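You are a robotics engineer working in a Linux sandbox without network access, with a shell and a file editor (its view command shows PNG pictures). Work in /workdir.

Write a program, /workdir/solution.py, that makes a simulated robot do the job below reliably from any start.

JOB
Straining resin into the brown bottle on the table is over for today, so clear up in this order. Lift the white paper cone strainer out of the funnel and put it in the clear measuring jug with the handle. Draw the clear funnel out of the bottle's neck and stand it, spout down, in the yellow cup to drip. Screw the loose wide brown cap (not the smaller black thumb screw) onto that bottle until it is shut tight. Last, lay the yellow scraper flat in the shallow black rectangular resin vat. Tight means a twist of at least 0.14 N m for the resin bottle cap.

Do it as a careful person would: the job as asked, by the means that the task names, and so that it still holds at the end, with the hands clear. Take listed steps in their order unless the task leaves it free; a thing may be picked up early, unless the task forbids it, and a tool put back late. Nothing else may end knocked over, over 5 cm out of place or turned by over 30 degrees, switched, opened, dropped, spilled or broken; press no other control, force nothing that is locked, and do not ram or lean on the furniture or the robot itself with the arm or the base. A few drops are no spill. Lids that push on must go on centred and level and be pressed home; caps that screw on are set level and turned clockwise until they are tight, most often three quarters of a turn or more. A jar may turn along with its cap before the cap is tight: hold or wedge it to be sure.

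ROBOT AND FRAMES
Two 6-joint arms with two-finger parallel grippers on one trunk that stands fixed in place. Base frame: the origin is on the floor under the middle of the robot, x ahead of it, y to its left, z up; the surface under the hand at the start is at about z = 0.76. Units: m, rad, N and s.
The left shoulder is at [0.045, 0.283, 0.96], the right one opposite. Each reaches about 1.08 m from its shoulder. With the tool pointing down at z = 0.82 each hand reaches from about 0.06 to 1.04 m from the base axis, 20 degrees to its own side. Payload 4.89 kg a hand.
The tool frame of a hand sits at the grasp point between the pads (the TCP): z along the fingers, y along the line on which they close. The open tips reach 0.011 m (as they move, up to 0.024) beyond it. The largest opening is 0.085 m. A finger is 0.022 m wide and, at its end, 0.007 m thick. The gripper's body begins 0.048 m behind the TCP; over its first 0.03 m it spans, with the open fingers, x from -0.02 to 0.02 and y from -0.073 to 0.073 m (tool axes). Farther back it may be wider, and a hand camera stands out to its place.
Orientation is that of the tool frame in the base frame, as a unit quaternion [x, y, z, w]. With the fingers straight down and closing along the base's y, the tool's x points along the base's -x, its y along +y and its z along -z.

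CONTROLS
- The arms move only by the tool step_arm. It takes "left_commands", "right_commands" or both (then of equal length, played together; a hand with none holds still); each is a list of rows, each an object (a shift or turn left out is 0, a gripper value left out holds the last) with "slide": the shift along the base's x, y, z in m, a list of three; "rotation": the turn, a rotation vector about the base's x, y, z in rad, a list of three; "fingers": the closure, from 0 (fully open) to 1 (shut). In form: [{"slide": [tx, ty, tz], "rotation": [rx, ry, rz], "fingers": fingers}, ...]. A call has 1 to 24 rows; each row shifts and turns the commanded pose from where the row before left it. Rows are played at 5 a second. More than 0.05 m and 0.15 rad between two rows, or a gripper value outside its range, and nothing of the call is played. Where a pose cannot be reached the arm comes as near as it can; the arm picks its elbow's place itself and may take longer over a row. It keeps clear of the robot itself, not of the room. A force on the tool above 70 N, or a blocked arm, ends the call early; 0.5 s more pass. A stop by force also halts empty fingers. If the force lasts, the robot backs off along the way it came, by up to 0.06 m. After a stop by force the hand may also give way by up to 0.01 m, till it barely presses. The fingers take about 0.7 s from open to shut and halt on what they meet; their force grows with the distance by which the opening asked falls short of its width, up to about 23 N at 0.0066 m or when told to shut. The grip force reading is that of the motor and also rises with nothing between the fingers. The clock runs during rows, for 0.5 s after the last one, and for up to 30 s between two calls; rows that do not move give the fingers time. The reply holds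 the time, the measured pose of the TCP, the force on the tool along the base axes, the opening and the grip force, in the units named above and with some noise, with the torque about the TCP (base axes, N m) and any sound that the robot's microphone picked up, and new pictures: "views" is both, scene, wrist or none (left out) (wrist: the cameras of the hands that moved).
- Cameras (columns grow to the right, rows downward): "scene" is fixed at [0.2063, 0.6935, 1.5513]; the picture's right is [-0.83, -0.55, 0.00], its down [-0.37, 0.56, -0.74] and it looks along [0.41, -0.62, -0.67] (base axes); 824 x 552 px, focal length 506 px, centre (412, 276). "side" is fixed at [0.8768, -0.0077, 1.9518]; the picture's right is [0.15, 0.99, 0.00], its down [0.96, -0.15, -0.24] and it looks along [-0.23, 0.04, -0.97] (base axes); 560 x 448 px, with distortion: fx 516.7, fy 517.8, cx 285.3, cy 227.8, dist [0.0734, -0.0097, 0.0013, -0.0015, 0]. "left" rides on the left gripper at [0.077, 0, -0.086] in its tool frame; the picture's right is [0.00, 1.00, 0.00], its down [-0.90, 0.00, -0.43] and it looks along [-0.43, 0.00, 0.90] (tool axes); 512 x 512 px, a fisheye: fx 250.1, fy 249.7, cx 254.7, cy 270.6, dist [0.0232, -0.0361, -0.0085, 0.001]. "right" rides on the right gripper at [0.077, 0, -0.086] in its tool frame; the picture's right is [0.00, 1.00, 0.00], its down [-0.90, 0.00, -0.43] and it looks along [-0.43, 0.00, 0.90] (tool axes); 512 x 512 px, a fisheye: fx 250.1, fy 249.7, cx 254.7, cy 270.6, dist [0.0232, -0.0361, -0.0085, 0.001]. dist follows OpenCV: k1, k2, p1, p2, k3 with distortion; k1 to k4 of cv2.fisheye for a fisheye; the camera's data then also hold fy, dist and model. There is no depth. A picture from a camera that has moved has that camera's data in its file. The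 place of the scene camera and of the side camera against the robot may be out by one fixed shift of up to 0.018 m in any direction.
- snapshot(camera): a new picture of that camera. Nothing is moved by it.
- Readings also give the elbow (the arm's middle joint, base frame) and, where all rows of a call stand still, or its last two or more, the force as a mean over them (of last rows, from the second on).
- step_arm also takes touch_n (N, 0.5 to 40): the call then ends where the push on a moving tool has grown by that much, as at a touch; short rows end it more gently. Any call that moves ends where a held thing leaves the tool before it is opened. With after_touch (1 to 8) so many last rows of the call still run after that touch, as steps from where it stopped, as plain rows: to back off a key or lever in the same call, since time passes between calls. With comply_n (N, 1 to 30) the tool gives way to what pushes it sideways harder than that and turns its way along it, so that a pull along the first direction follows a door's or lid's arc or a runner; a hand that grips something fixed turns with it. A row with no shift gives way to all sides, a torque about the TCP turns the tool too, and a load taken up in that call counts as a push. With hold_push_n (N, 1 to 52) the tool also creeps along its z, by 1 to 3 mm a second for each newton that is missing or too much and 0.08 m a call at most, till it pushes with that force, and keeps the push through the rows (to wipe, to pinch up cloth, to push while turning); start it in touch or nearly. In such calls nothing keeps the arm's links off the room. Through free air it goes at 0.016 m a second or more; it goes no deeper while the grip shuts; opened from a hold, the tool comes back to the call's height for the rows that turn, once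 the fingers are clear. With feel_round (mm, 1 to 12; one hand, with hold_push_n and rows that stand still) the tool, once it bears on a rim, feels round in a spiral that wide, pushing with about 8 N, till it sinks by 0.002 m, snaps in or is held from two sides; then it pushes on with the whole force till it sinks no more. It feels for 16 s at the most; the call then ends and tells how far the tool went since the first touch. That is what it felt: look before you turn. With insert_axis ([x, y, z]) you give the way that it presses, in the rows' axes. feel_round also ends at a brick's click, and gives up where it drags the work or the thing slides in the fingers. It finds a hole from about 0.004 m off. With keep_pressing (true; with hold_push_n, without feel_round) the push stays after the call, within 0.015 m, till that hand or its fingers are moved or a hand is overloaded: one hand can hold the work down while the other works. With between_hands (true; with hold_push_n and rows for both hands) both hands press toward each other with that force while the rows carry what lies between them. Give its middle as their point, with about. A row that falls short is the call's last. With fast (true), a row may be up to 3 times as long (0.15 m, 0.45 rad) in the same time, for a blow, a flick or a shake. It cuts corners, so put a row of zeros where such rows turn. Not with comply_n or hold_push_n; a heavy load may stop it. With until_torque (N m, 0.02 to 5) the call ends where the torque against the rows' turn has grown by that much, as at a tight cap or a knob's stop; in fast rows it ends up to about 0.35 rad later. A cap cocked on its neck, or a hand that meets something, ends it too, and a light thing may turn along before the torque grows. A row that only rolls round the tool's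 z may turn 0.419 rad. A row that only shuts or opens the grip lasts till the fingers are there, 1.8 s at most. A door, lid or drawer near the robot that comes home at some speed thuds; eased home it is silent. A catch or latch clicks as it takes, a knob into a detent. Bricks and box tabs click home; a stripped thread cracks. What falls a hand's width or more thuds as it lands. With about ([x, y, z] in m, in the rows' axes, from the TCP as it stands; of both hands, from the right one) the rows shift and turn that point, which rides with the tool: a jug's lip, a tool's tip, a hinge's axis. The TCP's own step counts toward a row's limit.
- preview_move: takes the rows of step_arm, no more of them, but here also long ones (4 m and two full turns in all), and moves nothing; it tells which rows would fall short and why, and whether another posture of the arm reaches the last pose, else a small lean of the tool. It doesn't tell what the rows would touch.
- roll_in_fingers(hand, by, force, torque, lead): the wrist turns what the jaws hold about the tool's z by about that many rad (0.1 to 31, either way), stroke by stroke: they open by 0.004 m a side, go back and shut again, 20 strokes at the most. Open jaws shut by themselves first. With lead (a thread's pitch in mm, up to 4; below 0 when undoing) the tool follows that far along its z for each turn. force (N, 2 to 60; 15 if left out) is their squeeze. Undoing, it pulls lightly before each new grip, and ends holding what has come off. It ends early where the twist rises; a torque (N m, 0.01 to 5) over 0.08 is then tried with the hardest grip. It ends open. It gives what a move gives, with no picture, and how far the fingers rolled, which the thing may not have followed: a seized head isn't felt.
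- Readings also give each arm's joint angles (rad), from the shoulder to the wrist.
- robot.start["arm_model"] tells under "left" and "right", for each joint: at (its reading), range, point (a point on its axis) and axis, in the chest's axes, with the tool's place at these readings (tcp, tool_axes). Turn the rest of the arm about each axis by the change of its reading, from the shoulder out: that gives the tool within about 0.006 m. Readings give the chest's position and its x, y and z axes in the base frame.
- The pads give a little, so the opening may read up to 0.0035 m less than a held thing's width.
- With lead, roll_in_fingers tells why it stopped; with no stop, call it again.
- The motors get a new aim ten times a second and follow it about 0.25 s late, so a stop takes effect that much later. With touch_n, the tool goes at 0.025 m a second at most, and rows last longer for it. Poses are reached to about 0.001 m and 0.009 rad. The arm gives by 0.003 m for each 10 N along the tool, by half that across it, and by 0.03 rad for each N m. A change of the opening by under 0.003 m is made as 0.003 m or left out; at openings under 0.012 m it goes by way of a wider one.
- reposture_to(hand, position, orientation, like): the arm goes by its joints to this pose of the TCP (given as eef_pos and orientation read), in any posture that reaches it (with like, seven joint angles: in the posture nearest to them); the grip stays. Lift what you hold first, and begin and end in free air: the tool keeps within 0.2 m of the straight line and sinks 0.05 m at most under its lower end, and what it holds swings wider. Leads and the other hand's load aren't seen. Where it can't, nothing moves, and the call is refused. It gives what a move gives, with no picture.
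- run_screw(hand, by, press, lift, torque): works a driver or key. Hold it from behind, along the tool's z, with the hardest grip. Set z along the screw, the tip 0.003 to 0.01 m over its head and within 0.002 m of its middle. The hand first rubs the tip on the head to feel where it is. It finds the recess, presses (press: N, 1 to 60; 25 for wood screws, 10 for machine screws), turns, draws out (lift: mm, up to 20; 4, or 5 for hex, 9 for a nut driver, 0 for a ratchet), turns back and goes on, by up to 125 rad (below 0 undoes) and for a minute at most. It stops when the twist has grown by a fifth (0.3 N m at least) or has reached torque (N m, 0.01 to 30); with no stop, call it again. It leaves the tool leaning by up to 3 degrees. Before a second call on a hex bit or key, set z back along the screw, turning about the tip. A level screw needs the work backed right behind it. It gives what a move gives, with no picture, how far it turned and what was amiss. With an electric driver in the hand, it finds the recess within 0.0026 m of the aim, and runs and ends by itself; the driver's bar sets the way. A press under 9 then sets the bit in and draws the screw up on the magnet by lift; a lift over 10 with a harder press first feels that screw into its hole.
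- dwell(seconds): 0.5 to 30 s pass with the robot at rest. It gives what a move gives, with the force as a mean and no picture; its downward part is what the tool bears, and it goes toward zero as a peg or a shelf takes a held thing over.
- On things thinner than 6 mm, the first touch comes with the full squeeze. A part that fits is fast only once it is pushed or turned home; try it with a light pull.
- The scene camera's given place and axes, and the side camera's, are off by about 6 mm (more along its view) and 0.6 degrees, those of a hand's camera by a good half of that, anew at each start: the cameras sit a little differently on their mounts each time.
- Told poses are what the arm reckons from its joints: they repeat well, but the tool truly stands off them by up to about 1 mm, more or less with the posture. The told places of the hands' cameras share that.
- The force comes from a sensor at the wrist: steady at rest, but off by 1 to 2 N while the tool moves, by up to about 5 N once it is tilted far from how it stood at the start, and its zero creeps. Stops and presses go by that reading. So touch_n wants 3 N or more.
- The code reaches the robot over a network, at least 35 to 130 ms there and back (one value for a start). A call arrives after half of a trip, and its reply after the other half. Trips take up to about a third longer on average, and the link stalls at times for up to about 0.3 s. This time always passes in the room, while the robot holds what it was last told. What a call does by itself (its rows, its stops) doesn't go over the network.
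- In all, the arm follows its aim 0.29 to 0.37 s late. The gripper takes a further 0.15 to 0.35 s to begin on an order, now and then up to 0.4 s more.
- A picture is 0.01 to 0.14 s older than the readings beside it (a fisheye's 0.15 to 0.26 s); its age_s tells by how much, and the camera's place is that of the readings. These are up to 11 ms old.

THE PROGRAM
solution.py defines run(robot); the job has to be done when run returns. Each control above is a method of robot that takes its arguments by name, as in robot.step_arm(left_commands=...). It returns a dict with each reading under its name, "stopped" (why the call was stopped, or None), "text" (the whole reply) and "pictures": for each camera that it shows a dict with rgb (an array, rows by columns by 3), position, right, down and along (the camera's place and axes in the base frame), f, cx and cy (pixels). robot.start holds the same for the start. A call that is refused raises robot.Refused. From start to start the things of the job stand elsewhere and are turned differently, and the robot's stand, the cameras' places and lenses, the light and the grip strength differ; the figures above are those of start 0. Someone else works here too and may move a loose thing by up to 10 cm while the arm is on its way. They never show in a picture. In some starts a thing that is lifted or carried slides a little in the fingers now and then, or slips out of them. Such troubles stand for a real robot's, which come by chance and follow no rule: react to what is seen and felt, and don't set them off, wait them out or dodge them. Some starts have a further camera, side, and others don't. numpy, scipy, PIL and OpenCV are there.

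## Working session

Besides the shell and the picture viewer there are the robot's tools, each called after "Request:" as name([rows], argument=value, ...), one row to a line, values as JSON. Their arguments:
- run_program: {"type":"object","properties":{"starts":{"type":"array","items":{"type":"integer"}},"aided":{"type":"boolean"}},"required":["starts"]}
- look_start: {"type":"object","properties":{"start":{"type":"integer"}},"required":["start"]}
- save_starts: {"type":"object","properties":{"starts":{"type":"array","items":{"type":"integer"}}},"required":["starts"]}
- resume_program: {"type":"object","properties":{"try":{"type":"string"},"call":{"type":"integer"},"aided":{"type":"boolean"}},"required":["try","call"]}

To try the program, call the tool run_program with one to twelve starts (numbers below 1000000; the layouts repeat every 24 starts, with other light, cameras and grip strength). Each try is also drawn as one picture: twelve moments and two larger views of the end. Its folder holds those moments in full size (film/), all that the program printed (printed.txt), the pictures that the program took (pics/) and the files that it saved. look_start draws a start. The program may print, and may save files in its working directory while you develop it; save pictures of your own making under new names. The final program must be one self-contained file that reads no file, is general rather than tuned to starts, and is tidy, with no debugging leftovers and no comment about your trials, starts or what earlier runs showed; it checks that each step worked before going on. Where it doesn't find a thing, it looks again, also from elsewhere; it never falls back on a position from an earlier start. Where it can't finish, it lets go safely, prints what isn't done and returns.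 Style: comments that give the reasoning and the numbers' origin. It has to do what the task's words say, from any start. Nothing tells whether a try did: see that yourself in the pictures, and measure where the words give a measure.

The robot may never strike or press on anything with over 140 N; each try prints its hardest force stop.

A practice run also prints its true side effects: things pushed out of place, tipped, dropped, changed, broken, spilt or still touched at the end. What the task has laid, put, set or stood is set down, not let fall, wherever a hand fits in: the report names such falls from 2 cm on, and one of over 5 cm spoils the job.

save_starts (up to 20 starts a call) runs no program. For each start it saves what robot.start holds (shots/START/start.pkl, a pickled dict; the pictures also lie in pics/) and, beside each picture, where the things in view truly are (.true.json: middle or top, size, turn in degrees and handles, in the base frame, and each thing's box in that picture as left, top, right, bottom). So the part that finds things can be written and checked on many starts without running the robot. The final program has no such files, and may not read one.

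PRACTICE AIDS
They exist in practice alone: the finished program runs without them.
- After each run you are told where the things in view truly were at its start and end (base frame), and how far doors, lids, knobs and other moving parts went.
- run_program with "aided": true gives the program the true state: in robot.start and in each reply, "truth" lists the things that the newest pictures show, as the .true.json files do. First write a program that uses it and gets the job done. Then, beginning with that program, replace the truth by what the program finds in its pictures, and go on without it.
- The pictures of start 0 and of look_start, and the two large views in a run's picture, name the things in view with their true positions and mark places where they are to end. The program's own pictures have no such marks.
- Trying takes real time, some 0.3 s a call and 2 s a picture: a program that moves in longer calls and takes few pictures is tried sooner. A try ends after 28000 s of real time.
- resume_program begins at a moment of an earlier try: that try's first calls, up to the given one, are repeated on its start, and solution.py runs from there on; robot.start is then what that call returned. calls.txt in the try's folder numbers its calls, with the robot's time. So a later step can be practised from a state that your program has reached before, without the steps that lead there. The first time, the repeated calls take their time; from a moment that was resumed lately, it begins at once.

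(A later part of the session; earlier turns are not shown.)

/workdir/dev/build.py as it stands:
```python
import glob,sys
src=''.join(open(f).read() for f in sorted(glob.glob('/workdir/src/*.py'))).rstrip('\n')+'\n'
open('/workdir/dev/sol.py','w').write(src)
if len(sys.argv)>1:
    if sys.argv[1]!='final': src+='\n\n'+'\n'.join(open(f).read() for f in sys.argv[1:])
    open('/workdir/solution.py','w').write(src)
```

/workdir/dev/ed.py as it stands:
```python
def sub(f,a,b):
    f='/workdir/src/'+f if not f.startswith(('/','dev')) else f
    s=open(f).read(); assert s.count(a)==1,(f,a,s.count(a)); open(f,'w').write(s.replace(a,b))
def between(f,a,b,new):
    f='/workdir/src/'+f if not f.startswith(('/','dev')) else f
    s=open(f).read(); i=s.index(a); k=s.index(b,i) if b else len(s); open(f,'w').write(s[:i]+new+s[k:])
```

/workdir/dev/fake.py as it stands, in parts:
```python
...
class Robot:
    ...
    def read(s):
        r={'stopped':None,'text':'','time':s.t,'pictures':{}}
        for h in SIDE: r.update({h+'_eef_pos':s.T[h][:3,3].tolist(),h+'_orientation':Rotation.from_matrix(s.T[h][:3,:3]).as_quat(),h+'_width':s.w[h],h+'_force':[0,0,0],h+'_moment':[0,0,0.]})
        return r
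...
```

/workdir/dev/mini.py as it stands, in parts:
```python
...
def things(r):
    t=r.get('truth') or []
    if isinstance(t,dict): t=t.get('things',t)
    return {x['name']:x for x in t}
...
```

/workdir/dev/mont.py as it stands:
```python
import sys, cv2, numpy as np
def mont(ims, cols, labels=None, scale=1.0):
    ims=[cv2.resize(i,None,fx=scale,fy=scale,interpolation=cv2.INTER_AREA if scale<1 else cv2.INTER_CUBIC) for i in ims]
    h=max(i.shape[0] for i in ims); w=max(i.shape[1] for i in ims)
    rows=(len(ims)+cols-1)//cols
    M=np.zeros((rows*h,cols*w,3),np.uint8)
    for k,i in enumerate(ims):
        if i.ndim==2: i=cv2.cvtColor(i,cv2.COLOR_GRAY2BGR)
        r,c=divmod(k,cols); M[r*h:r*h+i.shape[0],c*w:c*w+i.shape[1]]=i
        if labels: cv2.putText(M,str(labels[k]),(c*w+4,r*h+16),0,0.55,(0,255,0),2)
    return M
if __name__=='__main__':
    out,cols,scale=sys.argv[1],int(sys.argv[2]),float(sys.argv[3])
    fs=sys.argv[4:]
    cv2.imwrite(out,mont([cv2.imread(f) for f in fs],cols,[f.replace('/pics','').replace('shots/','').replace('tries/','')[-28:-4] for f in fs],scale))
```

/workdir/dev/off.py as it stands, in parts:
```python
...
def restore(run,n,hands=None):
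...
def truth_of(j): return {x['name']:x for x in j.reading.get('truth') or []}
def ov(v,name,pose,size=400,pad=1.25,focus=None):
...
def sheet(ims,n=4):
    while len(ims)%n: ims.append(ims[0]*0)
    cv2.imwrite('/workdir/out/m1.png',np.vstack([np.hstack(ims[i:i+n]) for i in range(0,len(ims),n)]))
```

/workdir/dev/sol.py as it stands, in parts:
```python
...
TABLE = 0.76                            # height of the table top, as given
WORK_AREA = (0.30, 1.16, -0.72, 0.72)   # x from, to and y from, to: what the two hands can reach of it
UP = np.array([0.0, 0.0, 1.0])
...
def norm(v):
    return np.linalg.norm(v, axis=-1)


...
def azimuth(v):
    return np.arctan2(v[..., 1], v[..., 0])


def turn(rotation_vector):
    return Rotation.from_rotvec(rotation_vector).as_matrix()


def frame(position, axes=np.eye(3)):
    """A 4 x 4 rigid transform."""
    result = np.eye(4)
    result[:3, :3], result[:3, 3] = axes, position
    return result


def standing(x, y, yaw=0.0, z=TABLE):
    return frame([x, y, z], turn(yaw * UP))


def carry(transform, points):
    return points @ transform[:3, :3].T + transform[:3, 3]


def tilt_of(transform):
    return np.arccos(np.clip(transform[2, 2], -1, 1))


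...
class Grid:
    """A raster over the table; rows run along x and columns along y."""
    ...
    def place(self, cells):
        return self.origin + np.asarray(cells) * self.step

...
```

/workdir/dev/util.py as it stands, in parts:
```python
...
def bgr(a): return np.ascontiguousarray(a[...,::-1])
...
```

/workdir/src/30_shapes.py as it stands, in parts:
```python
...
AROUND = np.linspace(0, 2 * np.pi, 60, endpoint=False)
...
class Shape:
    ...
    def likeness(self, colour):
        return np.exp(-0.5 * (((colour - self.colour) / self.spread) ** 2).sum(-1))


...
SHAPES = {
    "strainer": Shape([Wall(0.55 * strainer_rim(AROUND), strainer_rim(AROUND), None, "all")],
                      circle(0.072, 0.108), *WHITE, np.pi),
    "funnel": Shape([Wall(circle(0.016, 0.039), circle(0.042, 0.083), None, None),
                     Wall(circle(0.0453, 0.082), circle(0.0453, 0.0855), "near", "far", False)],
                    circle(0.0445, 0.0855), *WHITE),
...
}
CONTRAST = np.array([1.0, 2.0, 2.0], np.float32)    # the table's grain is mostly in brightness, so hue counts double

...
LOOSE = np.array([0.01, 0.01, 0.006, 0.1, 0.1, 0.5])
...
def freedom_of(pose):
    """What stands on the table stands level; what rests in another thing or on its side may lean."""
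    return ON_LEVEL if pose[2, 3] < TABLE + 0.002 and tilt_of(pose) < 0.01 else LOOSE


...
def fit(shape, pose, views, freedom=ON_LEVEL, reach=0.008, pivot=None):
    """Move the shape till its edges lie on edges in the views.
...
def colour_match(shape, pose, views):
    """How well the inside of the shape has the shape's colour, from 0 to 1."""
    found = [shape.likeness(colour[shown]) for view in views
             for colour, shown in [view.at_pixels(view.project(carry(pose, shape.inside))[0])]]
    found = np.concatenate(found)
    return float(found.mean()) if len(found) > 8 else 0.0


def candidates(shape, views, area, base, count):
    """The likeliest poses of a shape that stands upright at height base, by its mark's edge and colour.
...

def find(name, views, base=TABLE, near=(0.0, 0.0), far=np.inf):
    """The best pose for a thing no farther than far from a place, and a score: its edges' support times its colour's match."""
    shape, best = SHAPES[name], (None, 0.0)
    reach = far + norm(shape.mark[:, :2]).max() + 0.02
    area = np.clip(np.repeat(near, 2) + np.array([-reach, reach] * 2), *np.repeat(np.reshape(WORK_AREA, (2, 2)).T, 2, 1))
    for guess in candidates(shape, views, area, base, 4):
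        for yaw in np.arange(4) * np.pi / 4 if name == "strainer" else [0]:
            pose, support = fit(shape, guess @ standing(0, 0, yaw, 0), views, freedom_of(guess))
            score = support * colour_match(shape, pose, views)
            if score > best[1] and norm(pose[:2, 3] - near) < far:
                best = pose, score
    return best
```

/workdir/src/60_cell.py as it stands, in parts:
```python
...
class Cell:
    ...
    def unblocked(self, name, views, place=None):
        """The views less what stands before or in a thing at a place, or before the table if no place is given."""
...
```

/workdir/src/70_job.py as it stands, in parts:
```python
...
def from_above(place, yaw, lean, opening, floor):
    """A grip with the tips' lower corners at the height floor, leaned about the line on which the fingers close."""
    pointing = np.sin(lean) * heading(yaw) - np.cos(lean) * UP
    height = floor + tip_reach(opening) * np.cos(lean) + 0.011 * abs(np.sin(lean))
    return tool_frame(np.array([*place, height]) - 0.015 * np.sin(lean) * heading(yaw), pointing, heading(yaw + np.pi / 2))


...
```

Request:
run_program(starts=[2,4,7,8,9,10,11,12], aided=true)

```text
start 2: the program ran to its end; ended at 296 s after 115 calls; force stops 0; side effects: none; picture: runs/021_start2/film.png
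truly, at the start (base frame, m): paint strainer middle [0.655, 0.124, 0.98], turned -81.0 degrees; measuring jug middle [0.455, 0.243, 0.832], turned -96.0 degrees; funnel middle [0.656, 0.12, 0.934], turned -81.0 degrees; plastic beaker top [0.624, -0.033, 0.764], turned 77.0 degrees; grey resin bottle middle [0.655, 0.124, 0.844], turned -123.0 degrees; plastic scraper middle [0.725, -0.166, 0.765], turned -177.0 degrees; vat top [0.555, -0.23, 0.764], turned -75.0 degrees; plastic cup middle [0.624, -0.033, 0.81], turned 77.0 degrees; resin vat middle [0.555, -0.23, 0.773], turned -75.0 degrees
truly, at the end (base frame, m): paint strainer middle [0.457, 0.256, 0.89], turned -71.0 degrees; measuring jug middle [0.455, 0.243, 0.832], turned -96.0 degrees; funnel middle [0.625, -0.041, 0.835], turned -73.0 degrees; plastic beaker top [0.624, -0.033, 0.764], turned 77.0 degrees; grey resin bottle middle [0.654, 0.126, 0.844], turned -121.0 degrees; plastic scraper middle [0.555, -0.231, 0.767], turned 105.0 degrees; vat top [0.555, -0.23, 0.764], turned -75.0 degrees; wash tub lid middle [0.715, -0.512, 0.852], turned -90.0 degrees; resin bottle cap middle [0.654, 0.126, 0.921], turned -176.0 degrees; spray trigger middle [0.821, -0.466, 0.924], turned to -0.0 degrees (shut 0.0, open 26.0); resin vat middle [0.555, -0.23, 0.773], turned -75.0 degrees
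truly, parts that move: spray trigger turns from 0 (shut) to 26 (open) degrees: -0 at the start, -0 to -0 on the way, -0 at the end; easel back leg turns from 0 (shut) to 34 (open) degrees: -0 at the start, -0 to -0 on the way, -0 at the end; lamp swing arm turns from 0 (shut) to 80 (open) degrees: 0 at the start, 0 to 0 on the way, 0 at the end; left table drawer slides from 0 (shut) to 330 (open) mm: 0 at the start, 0 to 0 on the way, 0 at the end; printer print button slides from 0 (shut) to 2 (open) mm: -0 at the start, -0 to -0 on the way, -0 at the end; printer clean button slides from 0 (shut) to 2 (open) mm: -0 at the start, -0 to -0 on the way, -0 at the end; middle table drawer slides from 0 (shut) to 330 (open) mm: 0 at the start, 0 to 0 on the way, 0 at the end; printer power switch slides from 0 (shut) to 9 (open) mm: -0 at the start, -0 to -0 on the way, -0 at the end

start 4: the program ran to its end; ended at 310 s after 118 calls; force stops 0; side effects: none; picture: runs/021_start4/film.png
truly, at the start (base frame, m): paint strainer middle [0.728, 0.108, 0.98], turned -89.0 degrees; measuring jug middle [0.627, 0.401, 0.832], turned -82.0 degrees; funnel middle [0.728, 0.104, 0.934], turned -89.0 degrees; plastic beaker top [0.534, -0.043, 0.764], turned -36.0 degrees; grey resin bottle middle [0.728, 0.108, 0.844], turned -130.0 degrees; plastic scraper middle [0.855, -0.093, 0.765], turned -103.0 degrees; vat top [0.727, -0.281, 0.764], turned -1.0 degrees; plastic cup middle [0.534, -0.043, 0.81], turned -36.0 degrees; resin vat middle [0.727, -0.281, 0.773], turned -1.0 degrees
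truly, at the end (base frame, m): paint strainer middle [0.622, 0.414, 0.889], turned -90.0 degrees; measuring jug middle [0.627, 0.401, 0.832], turned -82.0 degrees; funnel middle [0.531, -0.049, 0.835], turned -81.0 degrees; plastic beaker top [0.534, -0.043, 0.764], turned -36.0 degrees; grey resin bottle middle [0.727, 0.108, 0.844], turned -129.0 degrees; plastic scraper middle [0.728, -0.281, 0.767], turned 179.0 degrees; vat top [0.727, -0.281, 0.764], turned -1.0 degrees
truly, parts that move: spray trigger turns from 0 (shut) to 26 (open) degrees: -0 at the start, -0 to -0 on the way, -0 at the end; left table drawer slides from 0 (shut) to 330 (open) mm: 0 at the start, 0 to 0 on the way, 0 at the end; middle table drawer slides from 0 (shut) to 330 (open) mm: 0 at the start, 0 to 0 on the way, 0 at the end; easel back leg turns from 0 (shut) to 34 (open) degrees: -0 at the start, -0 to -0 on the way, -0 at the end; printer print button slides from 0 (shut) to 2 (open) mm: -0 at the start, -0 to -0 on the way, -0 at the end; printer clean button slides from 0 (shut) to 2 (open) mm: -0 at the start, -0 to -0 on the way, -0 at the end; printer power switch slides from 0 (shut) to 9 (open) mm: -0 at the start, -0 to -0 on the way, -0 at the end; right vat clamp turns from 0 (shut) to 90 (open) degrees: 0 at the start, 0 to 0 on the way, 0 at the end

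start 7: the program ran to its end; ended at 359 s after 136 calls; force stops 0; side effects: none; picture: runs/021_start7/film.png
truly, at the start (base frame, m): paint strainer middle [0.86, -0.191, 0.98], turned 30.0 degrees; measuring jug middle [0.678, 0.292, 0.832], turned 9.0 degrees; funnel middle [0.864, -0.189, 0.934], turned 30.0 degrees; plastic beaker top [0.607, 0.034, 0.764], turned 94.0 degrees; grey resin bottle middle [0.86, -0.191, 0.844], turned -11.0 degrees; plastic scraper middle [0.775, -0.053, 0.765], turned 108.0 degrees; vat top [0.626, -0.262, 0.764], turned -41.0 degrees; plastic cup middle [0.607, 0.034, 0.81], turned 94.0 degrees
truly, at the end (base frame, m): paint strainer middle [0.664, 0.289, 0.89], turned 51.0 degrees; measuring jug middle [0.678, 0.292, 0.832], turned 9.0 degrees; funnel middle [0.607, 0.037, 0.835], turned 52.0 degrees; plastic beaker top [0.607, 0.034, 0.764], turned 94.0 degrees; grey resin bottle middle [0.859, -0.189, 0.844], turned -17.0 degrees; plastic scraper middle [0.623, -0.259, 0.767], turned 139.0 degrees; vat top [0.626, -0.262, 0.764], turned -41.0 degrees; wash tub lid middle [0.765, -0.462, 0.852], turned -90.0 degrees
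truly, parts that move: spray trigger turns from 0 (shut) to 26 (open) degrees: -0 at the start, -0 to -0 on the way, -0 at the end; easel back leg turns from 0 (shut) to 34 (open) degrees: -0 at the start, -0 to -0 on the way, -0 at the end; lamp swing arm turns from 0 (shut) to 80 (open) degrees: 0 at the start, 0 to 0 on the way, 0 at the end; right vat clamp turns from 0 (shut) to 90 (open) degrees: 0 at the start, 0 to 0 on the way, 0 at the end; printer power switch slides from 0 (shut) to 9 (open) mm: -0 at the start, -0 to -0 on the way, -0 at the end; printer up button slides from 0 (shut) to 2 (open) mm: -0 at the start, -0 to -0 on the way, -0 at the end; printer home button slides from 0 (shut) to 2 (open) mm: -0 at the start, -0 to -0 on the way, -0 at the end; printer clean button slides from 0 (shut) to 2 (open) mm: -0 at the start, -0 to -0 on the way, -0 at the end

start 8: the program ran to its end; ended at 317 s after 122 calls; force stops 0; side effects: none; picture: runs/021_start8/film.png
truly, at the start (base frame, m): paint strainer middle [0.686, 0.105, 0.98], turned -75.0 degrees; measuring jug middle [0.604, 0.593, 0.832], turned -157.0 degrees; funnel middle [0.687, 0.101, 0.934], turned -75.0 degrees; plastic beaker top [0.553, 0.109, 0.764], turned -98.0 degrees; grey resin bottle middle [0.686, 0.105, 0.844], turned -117.0 degrees; plastic scraper middle [0.754, -0.074, 0.765], turned -51.0 degrees; vat top [0.858, -0.261, 0.764], turned -70.0 degrees; plastic cup middle [0.553, 0.109, 0.81], turned -98.0 degrees
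truly, at the end (base frame, m): paint strainer middle [0.621, 0.601, 0.891], turned -77.0 degrees; measuring jug middle [0.604, 0.593, 0.832], turned -157.0 degrees; funnel middle [0.551, 0.107, 0.835], turned -74.0 degrees; plastic beaker top [0.553, 0.109, 0.764], turned -98.0 degrees; grey resin bottle middle [0.683, 0.104, 0.844], turned -116.0 degrees; plastic scraper middle [0.858, -0.262, 0.767], turned -70.0 degrees; vat top [0.858, -0.261, 0.764], turned -70.0 degrees; wash tub lid middle [0.765, -0.462, 0.852], turned -90.0 degrees
truly, parts that move: spray trigger turns from 0 (shut) to 26 (open) degrees: -0 at the start, -0 to -0 on the way, -0 at the end; easel back leg turns from 0 (shut) to 34 (open) degrees: -0 at the start, -0 to -0 on the way, -0 at the end; printer power switch slides from 0 (shut) to 9 (open) mm: -0 at the start, -0 to -0 on the way, -0 at the end; printer print button slides from 0 (shut) to 2 (open) mm: -0 at the start, -0 to -0 on the way, -0 at the end; printer clean button slides from 0 (shut) to 2 (open) mm: -0 at the start, -0 to -0 on the way, -0 at the end; middle table drawer slides from 0 (shut) to 330 (open) mm: 0 at the start, 0 to 0 on the way, 0 at the end; left table drawer slides from 0 (shut) to 330 (open) mm: 0 at the start, 0 to 0 on the way, 0 at the end; right vat clamp turns from 0 (shut) to 90 (open) degrees: 0 at the start, 0 to 0 on the way, 0 at the end

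start 9: the program ran to its end; ended at 320 s after 121 calls; force stops 0; side effects: none; picture: runs/021_start9/film.png
truly, at the start (base frame, m): paint strainer middle [0.73, 0.052, 0.98], turned 82.0 degrees; measuring jug middle [0.499, 0.46, 0.832], turned 22.0 degrees; funnel middle [0.731, 0.056, 0.934], turned 82.0 degrees; plastic beaker top [0.532, -0.323, 0.764], turned 22.0 degrees; grey resin bottle middle [0.73, 0.052, 0.844], turned 41.0 degrees; plastic scraper middle [0.541, 0.02, 0.765], turned 128.0 degrees; vat top [0.76, -0.208, 0.764], turned 9.0 degrees; plastic cup middle [0.532, -0.323, 0.81], turned 22.0 degrees
truly, at the end (base frame, m): paint strainer middle [0.487, 0.451, 0.891], turned 85.0 degrees; measuring jug middle [0.499, 0.46, 0.832], turned 22.0 degrees; funnel middle [0.53, -0.318, 0.835], turned 91.0 degrees; plastic beaker top [0.532, -0.323, 0.764], turned 22.0 degrees; grey resin bottle middle [0.729, 0.053, 0.844], turned 30.0 degrees; plastic scraper middle [0.76, -0.208, 0.767], turned -171.0 degrees; vat top [0.76, -0.208, 0.764], turned 9.0 degrees; plastic cup middle [0.532, -0.323, 0.81], turned 22.0 degrees; wash tub lid middle [0.715, -0.512, 0.852], turned -90.0 degrees; spray trigger middle [0.821, -0.466, 0.924], turned to -0.0 degrees (shut 0.0, open 26.0)
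truly, parts that move: spray trigger turns from 0 (shut) to 26 (open) degrees: -0 at the start, -0 to -0 on the way, -0 at the end; easel back leg turns from 0 (shut) to 34 (open) degrees: -0 at the start, -0 to -0 on the way, -0 at the end; lamp swing arm turns from 0 (shut) to 80 (open) degrees: 0 at the start, 0 to 0 on the way, 0 at the end; right vat clamp turns from 0 (shut) to 90 (open) degrees: 0 at the start, 0 to 0 on the way, 0 at the end; printer power switch slides from 0 (shut) to 9 (open) mm: -0 at the start, -0 to -0 on the way, -0 at the end; left vat clamp turns from 0 (shut) to 90 (open) degrees: 0 at the start, 0 to 0 on the way, 0 at the end; printer carriage slides from -88 (shut) to 55 (open) mm: -0 at the start, -0 to -0 on the way, -0 at the end; left table drawer slides from 0 (shut) to 330 (open) mm: 0 at the start, 0 to 0 on the way, 0 at the end

start 10: the program ran to its end; ended at 222 s after 78 calls; force stops 0; side effects: strainer was dropped, not set down; picture: runs/021_start10/film.png
truly, at the start (base frame, m): paint strainer middle [0.85, 0.05, 0.98], turned 145.0 degrees; measuring jug middle [0.559, 0.284, 0.832], turned 79.0 degrees; funnel middle [0.846, 0.052, 0.934], turned 145.0 degrees; plastic beaker top [0.507, 0.061, 0.764], turned -3.0 degrees; grey resin bottle middle [0.85, 0.05, 0.844], turned 104.0 degrees; plastic scraper middle [0.746, 0.014, 0.765], turned -75.0 degrees; vat top [0.837, -0.293, 0.764], turned 14.0 degrees; plastic cup middle [0.507, 0.061, 0.81], turned -3.0 degrees
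truly, at the end (base frame, m): paint strainer middle [0.703, 0.092, 0.795], turned 151.0 degrees; measuring jug middle [0.559, 0.284, 0.832], turned 79.0 degrees; funnel middle [0.846, 0.052, 0.934], turned 146.0 degrees; plastic beaker top [0.507, 0.061, 0.764], turned -3.0 degrees; grey resin bottle middle [0.85, 0.049, 0.844], turned 104.0 degrees; plastic scraper middle [0.746, 0.014, 0.765], turned -75.0 degrees; vat top [0.837, -0.293, 0.764], turned 14.0 degrees; clean paper towel middle [0.785, -0.728, 0.76], its own corners [[0.686, -0.627, 0.76], [0.694, -0.836, 0.76], [0.883, -0.83, 0.76], [0.876, -0.62, 0.76]], 100% lying open; wash tub lid middle [0.765, -0.512, 0.852], turned -90.0 degrees; kitchen scale middle [0.79, -0.965, 0.769], turned -90.0 degrees; kitchen scale tare button middle [0.704, -1.02, 0.779], slid to -0.0 (shut 0.0, open 0.002); alcohol wash tub middle [0.765, -0.512, 0.802], turned -90.0 degrees; paper towel that hangs from the roll middle [0.964, -0.722, 0.943], its own corners [[0.945, -0.609, 0.839], [0.945, -0.835, 0.839], [1.032, -0.835, 0.996], [1.032, -0.609, 0.996]], 39% lying open; white printed pawn middle [0.88, -0.59, 0.778], turned -73.0 degrees; grey printed rook middle [0.88, -0.55, 0.781], turned -90.0 degrees; curing box door middle [0.945, -0.956, 0.888], turned to 0.0 degrees (shut 0.0, open 105.0)
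truly, parts that move: spray trigger turns from 0 (shut) to 26 (open) degrees: -0 at the start, -0 to -0 on the way, -0 at the end; easel back leg turns from 0 (shut) to 34 (open) degrees: -0 at the start, -0 to -0 on the way, -0 at the end; printer carriage slides from -88 (shut) to 55 (open) mm: -0 at the start, -0 to -0 on the way, -0 at the end; left vat clamp turns from 0 (shut) to 90 (open) degrees: 0 at the start, 0 to 0 on the way, 0 at the end; printer clean button slides from 0 (shut) to 2 (open) mm: -0 at the start, -0 to -0 on the way, -0 at the end; printer home button slides from 0 (shut) to 2 (open) mm: -0 at the start, -0 to -0 on the way, -0 at the end; printer print button slides from 0 (shut) to 2 (open) mm: -0 at the start, -0 to -0 on the way, -0 at the end; printer power switch slides from 0 (shut) to 9 (open) mm: -0 at the start, -0 to -0 on the way, -0 at the end
Not done, because the strainer is not where it was: put the strainer in the jug; stand the funnel in the cup; screw the cap onto the bottle; lay the scraper in the vat; take the hands away

start 11: the program ran to its end; ended at 331 s after 133 calls; force stops 0; side effects: none; picture: runs/021_start11/film.png
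truly, at the start (base frame, m): paint strainer middle [0.845, 0.0, 0.98], turned -125.0 degrees; measuring jug middle [0.576, 0.332, 0.832], turned -29.0 degrees; funnel middle [0.842, -0.004, 0.934], turned -125.0 degrees; grey resin bottle middle [0.845, 0.0, 0.844], turned -167.0 degrees; plastic scraper middle [0.699, 0.027, 0.765], turned -88.0 degrees; vat top [0.849, -0.21, 0.764], turned -180.0 degrees
truly, at the end (base frame, m): paint strainer middle [0.562, 0.338, 0.891], turned -125.0 degrees; measuring jug middle [0.576, 0.332, 0.832], turned -29.0 degrees; funnel middle [0.652, -0.126, 0.835], turned -120.0 degrees; plastic beaker top [0.655, -0.124, 0.764], turned 135.0 degrees; grey resin bottle middle [0.847, 0.001, 0.844], turned -166.0 degrees; plastic scraper middle [0.852, -0.21, 0.767], turned 1.0 degrees; vat top [0.849, -0.21, 0.764], turned -180.0 degrees
truly, parts that move: spray trigger turns from 0 (shut) to 26 (open) degrees: -0 at the start, -0 to -0 on the way, -0 at the end; easel back leg turns from 0 (shut) to 34 (open) degrees: -0 at the start, -0 to -0 on the way, -0 at the end; right vat clamp turns from 0 (shut) to 90 (open) degrees: 0 at the start, 0 to 0 on the way, 0 at the end; printer carriage slides from -88 (shut) to 55 (open) mm: -0 at the start, -0 to -0 on the way, -0 at the end; printer print button slides from 0 (shut) to 2 (open) mm: -0 at the start, -0 to -0 on the way, -0 at the end; printer power switch slides from 0 (shut) to 9 (open) mm: -0 at the start, -0 to -0 on the way, -0 at the end; printer clean button slides from 0 (shut) to 2 (open) mm: -0 at the start, -0 to -0 on the way, -0 at the end; lamp swing arm turns from 0 (shut) to 80 (open) degrees: 0 at the start, 0 to 0 on the way, 0 at the end

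start 12: the program ran to its end; ended at 409 s after 163 calls; force stops 0; side effects: none; picture: runs/021_start12/film.png
truly, at the start (base frame, m): paint strainer middle [0.708, 0.159, 0.98], turned -148.0 degrees; measuring jug middle [0.727, 0.489, 0.832], turned 76.0 degrees; funnel middle [0.704, 0.157, 0.934], turned -148.0 degrees; plastic beaker top [0.484, -0.055, 0.764], turned -122.0 degrees; grey resin bottle middle [0.708, 0.159, 0.844], turned 170.0 degrees; plastic scraper middle [0.682, -0.015, 0.765], turned 108.0 degrees; vat top [0.579, -0.456, 0.764], turned -63.0 degrees; plastic cup middle [0.484, -0.055, 0.81], turned -122.0 degrees
truly, at the end (base frame, m): paint strainer middle [0.722, 0.475, 0.891], turned -142.0 degrees; measuring jug middle [0.727, 0.489, 0.832], turned 76.0 degrees; funnel middle [0.48, -0.056, 0.835], turned -136.0 degrees; plastic beaker top [0.484, -0.055, 0.764], turned -122.0 degrees; grey resin bottle middle [0.71, 0.155, 0.844], turned 170.0 degrees; plastic scraper middle [0.58, -0.458, 0.767], turned 117.0 degrees; vat top [0.579, -0.456, 0.764], turned -63.0 degrees; resin vat middle [0.579, -0.456, 0.773], turned -63.0 degrees; wash tub lid middle [0.765, -0.512, 0.852], turned -90.0 degrees
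truly, parts that move: spray trigger turns from 0 (shut) to 26 (open) degrees: -0 at the start, -0 to -0 on the way, -0 at the end; easel back leg turns from 0 (shut) to 34 (open) degrees: -0 at the start, -0 to -0 on the way, -0 at the end; left vat clamp turns from 0 (shut) to 90 (open) degrees: 0 at the start, 0 to 0 on the way, 0 at the end; printer clean button slides from 0 (shut) to 2 (open) mm: -0 at the start, -0 to -0 on the way, -0 at the end; printer print button slides from 0 (shut) to 2 (open) mm: -0 at the start, -0 to -0 on the way, -0 at the end; printer power switch slides from 0 (shut) to 9 (open) mm: -0 at the start, -0 to -0 on the way, -0 at the end; middle table drawer slides from 0 (shut) to 330 (open) mm: 0 at the start, 0 to 0 on the way, 0 at the end; left table drawer slides from 0 (shut) to 330 (open) mm: 0 at the start, 0 to 0 on the way, 0 at the end
```

```bash
cd /workdir && python dev/lg.py | cut -c1-200 | head -70; python dev/slides.py 021 | grep -v "bottle cap" | cut -c1-150 | head -20
```

```text
== 021_start10
   #19 t58 check_load (left) -> 0.686 strainer [0.854, 0.043, 0.99] tilt 2 yaw 141 | err [4, 4, 7] tilt 4 yaw 148.0 w 0.0011
   #21 bring (left 0.097) RAISED Trouble('the strainer has slipped out of the fingers')
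   #27 t82 search (strainer) -> True NOTE strainer [0.705, -0.643, 0.76] tilt 0 yaw 93 | err [2, -735, 28] tilt 61 yaw 151.0 [(0.52, 0.79), (0.56, 0.73)] cpu 2.2
   #30 t93 spot (strainer) -> 0.106 strainer [0.679, -0.673, 0.76] tilt 0 yaw 97 | err [-24, -765, 28] tilt 61 yaw 151.0
   #30 t93 grip (right strainer . 0.030) -> False w 0.0296
   #32 t96 spot (strainer) -> 0.483 strainer [0.681, -0.681, 0.76] tilt 0 yaw 107 | err [-22, -773, 28] tilt 61 yaw 151.0
   #32 t96 grip (right strainer . 0.030) -> False w 0.0296
   #34 t98 spot (strainer) -> 0.452 strainer [0.681, -0.683, 0.76] tilt 0 yaw 87 | err [-22, -775, 28] tilt 61 yaw 151.0
   #34 t98 grip (right strainer . 0.030) -> False w 0.0296
   #36 t101 spot (strainer) -> 0.369 strainer [0.695, -0.702, 0.76] tilt 0 yaw 1 | err [-8, -794, 28] tilt 61 yaw 151.0
   #36 t101 grip (right strainer . 0.030) -> False w 0.0296
   #36 move (strainer) RAISED Trouble('the strainer does not stay in place')
   #40 t113 spot (strainer) -> 0.351 strainer [0.689, -0.706, 0.76] tilt 0 yaw -20 | err [-14, -798, 28] tilt 61 yaw 151.0
   #40 t113 grip (right strainer . 0.030) -> False w 0.0300
      sup [0.34 0.31] strainer [0.689, -0.706, 0.76] tilt 0 yaw -20 | err [-14, -798, 28] tilt 61 yaw 151.0 [(0.49, 0.68), (0.49, 0.56)]
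   #42 spot (strainer (.)) RAISED Trouble('the strainer is not where it was')
   #49 t135 search (strainer) -> True NOTE strainer [0.705, -0.645, 0.76] tilt 0 yaw 92 | err [2, -737, 28] tilt 61 yaw 151.0 [(0.42, 0.7), (0.34, 0.73)] cpu 2.5
   #52 t147 spot (strainer) -> 0.134 strainer [0.669, -0.692, 0.76] tilt 0 yaw -178 | err [-34, -784, 28] tilt 61 yaw 151.0
   #52 t147 grip (right strainer . 0.030) -> False w 0.0296
      sup [0.15 0.28] strainer [0.669, -0.692, 0.76] tilt 0 yaw -178 | err [-34, -784, 28] tilt 61 yaw 151.0 [(0.32, 0.48), (0.21, 0.49)]
   #54 spot (strainer (.)) RAISED Trouble('the strainer is not where it was')
   #61 t171 search (strainer) -> True NOTE strainer [0.705, -0.644, 0.76] tilt 0 yaw 93 | err [2, -736, 28] tilt 61 yaw 151.0 [(0.4, 0.72), (0.36, 0.73)] cpu 2.3
   #64 t184 spot (strainer) -> 0.123 strainer [0.708, -0.692, 0.76] tilt 0 yaw 171 | err [5, -784, 28] tilt 61 yaw 151.0
   #64 t184 grip (right strainer . 0.030) -> False w 0.0296
      sup [0.17 0.29] strainer [0.708, -0.692, 0.76] tilt 0 yaw 171 | err [5, -784, 28] tilt 61 yaw 151.0 [(0.33, 0.87), (0.34, 0.82)]
   #66 spot (strainer (.)) RAISED Trouble('the strainer is not where it was')
   #73 t207 search (strainer) -> True NOTE strainer [0.706, -0.642, 0.76] tilt 0 yaw 95 | err [3, -734, 28] tilt 61 yaw 151.0 [(0.41, 0.69), (0.33, 0.7)] cpu 2.2
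   #76 t218 spot (strainer) -> 0.162 strainer [0.71, -0.673, 0.76] tilt 0 yaw 179 | err [7, -765, 28] tilt 61 yaw 151.0
   #76 t218 grip (right strainer . 0.030) -> False w 0.0293
      sup [0.11 0.25] strainer [0.71, -0.673, 0.76] tilt 0 yaw 179 | err [7, -765, 28] tilt 61 yaw 151.0 [(0.28, 0.64), (0.3, 0.59)]
   #78 spot (strainer (.)) RAISED Trouble('the strainer is not where it was')
   plan stra:l0.1 stra:r0.9 stra:r0.2 stra:r0.1 stra:r0.2 stra:r0.4 stra:r0.2 stra:r0.9 stra:r0.2 stra:r0.9 stra:r0.5 stra:r0.9 stra:r0.8
== 021_start11
   #17 t53 funnel_seated () -> False [0.905, 1.007] [0.24 0.3  0.6  0.65]
   #68 t164 spot (bottle) -> 0.393 bottle [0.844, -0.0, 0.76] tilt 0 yaw -0 | err [-1, 0, 0] tilt 0 yaw -167.0
   #70 t166 spot (bottle) -> 0.368 bottle [0.844, -0.001, 0.76] tilt 0 yaw -0 | err [-1, -1, 0] tilt 0 yaw -167.0
   #73 t170 spot (bottle) -> 0.385 bottle [0.847, -0.0, 0.76] tilt 0 yaw -0 | err [2, 0, 0] tilt 0 yaw -167.0
   plan stra:l0.1 funn:l0.1 cap:r1.6 left:l6.6 righ:r9.1 roll7.4 scra:r0.6
== 021_start12
   #17 move (strainer) RAISED Trouble('the strainer has slipped out of the fingers')
   #24 t76 search (strainer) -> True NOTE strainer [0.711, 0.154, 0.918] tilt 13 yaw 37 | err [1, 0, 0] tilt 13 yaw -144.0 [(0.68, 0.94), (0.54, 0.99)] cpu 2.0
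   #126 bring (right 0.043) RAISED Trouble('the scraper has slipped out of the fingers')
   #132 t340 search (scraper) -> True NOTE scraper [0.65, -0.148, 0.76] tilt 0 yaw 110 | err [1, 0, 0] tilt 0 yaw 110.0 [(0.95, 0.66), (0.64, 0.37)] cpu 2.9
   #137 t353 spot (scraper) -> 0.149 scraper [0.594, -0.142, 0.76] tilt 0 yaw 119 | err [-1, 1, 0] tilt 0 yaw 119.0
   #138 t355 grip (right scraper . 0.050) -> False w 0.0487
   plan stra:l0.1 stra:l0.1 funn:l0.0 cap:r0.5 left:l2.9 righ:r4.6 roll7.5 scra:r0.2 scra:r0.2 scra:r0.5
== 021_start2
   #18 t58 funnel_seated () -> False [0.904, 1.006] [0.41 0.5  0.68 0.  ]
   plan stra:r0.2 funn:l0.1 cap:r0.1 left:l7.9 righ:r5.6 roll7.9 scra:r0.1
== 021_start4
   plan stra:l0.2 funn:r0.1 cap:r1.1 left:l2.6 righ:r4.5 roll7.4 scra:r0.3
== 021_start7
   #104 move (scraper) RAISED Trouble('the scraper has slipped out of the fingers')
   #111 t304 search (scraper) -> True NOTE scraper [0.775, -0.053, 0.76] tilt 0 yaw 108 | err [1, -1, 0] tilt 0 yaw 108.0 [(0.97, 0.77), (0.9, 0.56)] cpu 2.8
   plan stra:r0.3 funn:r0.1 cap:r1.9 left:l625.8 righ:r7.4 roll7.4 scra:l0.1 scra:l0.1
== 021_start8
   #45 t121 check_load (left) -> 0.551 funnel [0.562, 0.1, 0.889] tilt 6 yaw 105 | err [7, -4, 1] tilt 3 yaw -72.0 w 0.0040
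   #47 t124 check_load (left) -> 0.504 funnel [0.557, 0.104, 0.887] tilt 0 yaw 108 | err [7, -4, 2] tilt 6 yaw -69.0 w 0.0040
   #50 t128 check_load (left) -> 0.621 funnel [0.551, 0.106, 0.849] tilt 3 yaw 109 | err [5, -5, 4] tilt 6 yaw -69.0 w 0.0040
   #62 t151 spot (cap) -> 0.428 cap [0.88, -0.038, 0.76] tilt 0 yaw -0 | err [1, 1, 0] tilt 0 yaw -90.0
   #107 t282 check_load (right) -> 0.948 scraper [0.755, -0.072, 0.804] tilt 1 yaw -51 | err [0, 1, 5] tilt 0 yaw -51.0 w 0.0225
   plan stra:l0.1 funn:l0.1 cap:r0.5 left:l6.8 righ:r5.6 roll7.5 scra:r0.3
== 021_start9
   #17 t55 funnel_seated () -> False [0.903, 1.001] [0.17 0.61 0.85 0.62]
   #30 t90 check_load (left) -> 0.519 strainer [0.481, 0.459, 0.888] tilt 1 yaw 72 | err [-3, 6, 3] tilt 1 yaw 82.0 w 0.0027
   #32 t94 check_load (left) -> 0.424 strainer [0.488, 0.455, 0.834] tilt 1 yaw 73 | err [-1, 5, 2] tilt 2 yaw 82.0 w 0.0027
   plan stra:l0.2 funn:r0.1 cap:r0.2 left:l2.8 righ:r2.6 roll7.9 scra:r0.3
021_start10 19 slid strainer [ 0. -6. -3.] down is [0.13 0.54 0.83] tilt 4 w 0.0011
021_start11 17 MOVED funnel [ 0.842 -0.004  0.934] -125.0 -> [0.842, -0.009, 0.956] -123.0 7
021_start11 20 MOVED funnel [ 0.842 -0.009  0.956] -123.0 -> [0.843, -0.004, 0.934] -121.0 5
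021_start12 137 MOVED plastic scraper [ 0.649 -0.148  0.765] 110.0 -> [0.595, -0.143, 0.765] 119.0 0
/021_start2 18 MOVED funnel [0.656 0.12  0.934] -81.0 -> [0.658, 0.116, 0.955] -79.0 8
/021_start2 21 MOVED funnel [0.658 0.116 0.955] -79.0 -> [0.656, 0.119, 0.934] -78.0 4
/021_start4 106 slid scraper [4. 0. 2.] down is [0.01 0.01 1.  ] tilt 0 w 0.0223
/021_start7 131 slid scraper [ 4.  0. -1.] down is [0.   0.02 1.  ] tilt 1 w 0.0224
/021_start9 17 MOVED funnel [0.731 0.056 0.934] 82.0 -> [0.73, 0.061, 0.952] 84.0 7
/021_start9 20 MOVED funnel [0.73  0.061 0.952] 84.0 -> [0.73, 0.056, 0.934] 87.0 2
/021_start9 109 slid scraper [7. 0. 1.] down is [0.01 0.   1.  ] tilt 0 w 0.0224
```

```bash
cd /workdir && cat > /tmp/a.py <<'E'
exec(open('/workdir/dev/off.py').read())
ims=[]
for n in (23,24,25,26,27):
    try: j,V=restore('021_start10',n)
    except Exception as e: print(n,e); continue
    ims+=[cv2.resize(U.bgr(v.rgb),(300,300),interpolation=cv2.INTER_AREA) for v in V]
print(truth_of(j)['paint strainer']); print(j.things['strainer'][:3,3])
sheet(ims,5)
E
python /tmp/a.py; sed -n 18,23p runs/021_start10/calls.txt | cut -c1-200
```

```text
{'name': 'paint strainer', 'centre': [0.703, 0.092, 0.795], 'size': [0.184, 0.146, 0.122], 'yaw': 151.0, 'tilt': 61, 'foot_top_z': [0.688, 0.902]}
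[0.67302066 0.13686114 0.76      ]
18 57.5 s step_arm
19 58.4 s step_arm
20 62.1 s step_arm
21 65.2 s step_arm
22 67.9 s step_arm
23 70.2 s step_arm
```

View /workdir/out/m1.png

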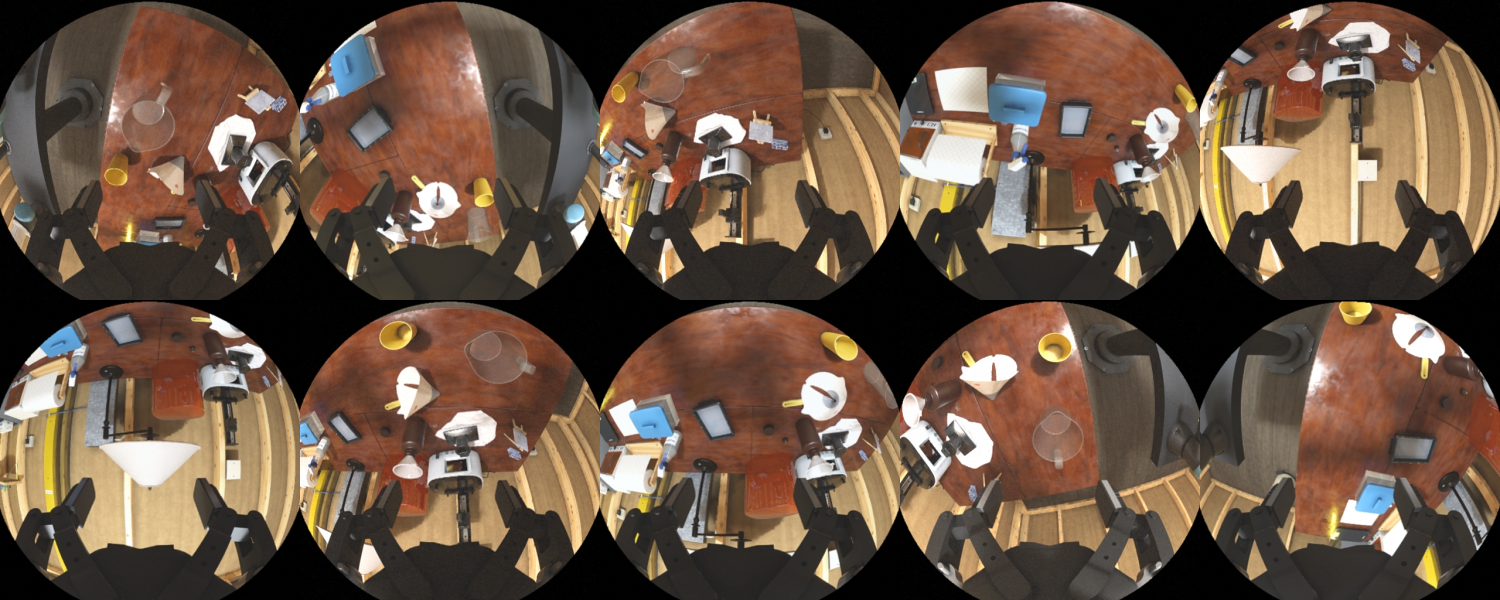

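```bash
cd /workdir && cat > /tmp/e.py <<'E'
exec(open('/workdir/dev/ed.py').read())
between('30_shapes.py','def find(name',None,'''def lying_candidates(shape, views, area, attitude, count):
    """The likeliest poses of a shape that lies in an attitude, turned any way: those in which most views
    show its colour all over it. Its shaded side is darker and warmer, so the colour is taken loosely."""
    grid, levels, colours = Grid(area, 0.005), np.arange(0, 0.15, 0.01), []
    for level in levels:
        laid = [view.from_above(grid, TABLE + level) for view in views]
        colours.append(sum(sharpness * shape.likeness(colour) ** 0.25 for colour, sharpness in laid)
                       / (sum(sharpness for _, sharpness in laid) + 0.05))
    cells, found = np.argwhere(np.ones(grid.shape)), []
    for yaw in AROUND[::3]:
        points = carry(standing(0, 0, yaw, 0) @ attitude, shape.points[::4])
        where = np.dstack([np.tile(points[:, 2] / 0.01, (len(cells), 1)), cells[:, None] + points[:, :2] / grid.step])
        scores = ndimage.map_coordinates(np.array(colours), np.moveaxis(where, -1, 0), order=0).mean(1)
        found.append((scores.max(), standing(*grid.place(cells[scores.argmax()]), yaw) @ attitude))
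    return [pose for _, pose in sorted(found, key=lambda item: -item[0])[:count]]


def find(name, views, base=TABLE, near=(0.0, 0.0), far=np.inf):
    """The best pose for a thing no farther than far from a place, and a score: its edges' support times its colour's match."""
    shape, best = SHAPES[name], (None, 0.0)
    reach = far + norm(shape.mark[:, :2]).max() + 0.02
    area = np.clip(np.repeat(near, 2) + np.array([-reach, reach] * 2), *np.repeat(np.reshape(WORK_AREA, (2, 2)).T, 2, 1))
    if name in ON_ITS_SIDE and base < TABLE + 0.02:
        guesses = [fit(shape, guess, views, LOOSE, 0.025)[0] for guess in lying_candidates(shape, views, area, ON_ITS_SIDE[name], 6)]
    else:
        guesses = candidates(shape, views, area, base, 4)
    for guess in guesses:
        for yaw in np.arange(4) * np.pi / 4 if name == "strainer" else [0]:
            pose, support = fit(shape, guess @ standing(0, 0, yaw, 0), views, freedom_of(guess))
            score = support * colour_match(shape, pose, views)
            if score > best[1] and norm(pose[:2, 3] - near) < far:
                best = pose, score
    return best


''')
sub('30_shapes.py','''CONTRAST = ''','''# The cones can't stand on the table. They lie on their tip and their rim, the strainer with its ears to the sides.
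ON_ITS_SIDE = {"strainer": frame(0.004 * UP, turn([1.04, 0, 0])), "funnel": frame(0.005 * UP, turn([1.12, 0, 0]))}
CONTRAST = ''')
E
python /tmp/e.py; cat > /tmp/a.py <<'E'
exec(open('/workdir/dev/off.py').read())
V=[]
for n in (23,24,25,26,27):
    j,W=restore('021_start10',n); V+=W
W=j.unblocked('strainer',V); t=time.time(); sh=SHAPES['strainer']
G=lying_candidates(sh,W,(0.35,1.0,-0.2,0.45),ON_ITS_SIDE['strainer'],8); print(time.time()-t)
for g in G:
    p,s=fit(sh,g,W,LOOSE,0.025); q,s2=fit(sh,p,W,LOOSE)
    print(carry(g,0.063*UP).round(3),np.degrees(azimuth(g[:3,2])).round(),'->',carry(q,0.063*UP).round(3),np.degrees(azimuth(q[:3,2])).round(),np.degrees(tilt_of(q)).round(),round(s,2),round(s2,2),round(colour_match(sh,q,W),2))
t=time.time(); p,s=find('strainer',W,TABLE,np.array([0.67,0.137]),0.3); print(carry(p,0.063*UP).round(3),s,time.time()-t)
sheet([ov(v,'strainer',p,300,1.5) for v in W],5)
E
python /tmp/a.py
```

```text
0.511030912399292
[0.802 0.263 0.796] -18.0 -> [0.802 0.251 0.789] -19.0 57.0 0.31 0.32 0.63
[0.814 0.245 0.796] -0.0 -> [0.809 0.247 0.81 ] -4.0 61.0 0.29 0.29 0.38
[0.812 0.242 0.796] 18.0 -> [0.795 0.249 0.796] 21.0 68.0 0.34 0.34 0.62
[0.809 0.278 0.796] -36.0 -> [0.806 0.265 0.797] -40.0 59.0 0.26 0.26 0.59
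[0.809 0.227 0.796] 36.0 -> [0.803 0.236 0.789] 34.0 65.0 0.3 0.31 0.63
[0.832 0.286 0.796] -54.0 -> [0.819 0.283 0.797] -61.0 62.0 0.33 0.33 0.59
[0.827 0.234 0.796] 54.0 -> [0.816 0.233 0.793] 56.0 62.0 0.26 0.29 0.56
[0.837 0.308 0.796] -72.0 -> [0.824 0.301 0.798] -77.0 64.0 0.32 0.32 0.62
[0.792 0.249 0.795] 0.2332464434258128 2.0006496906280518
```

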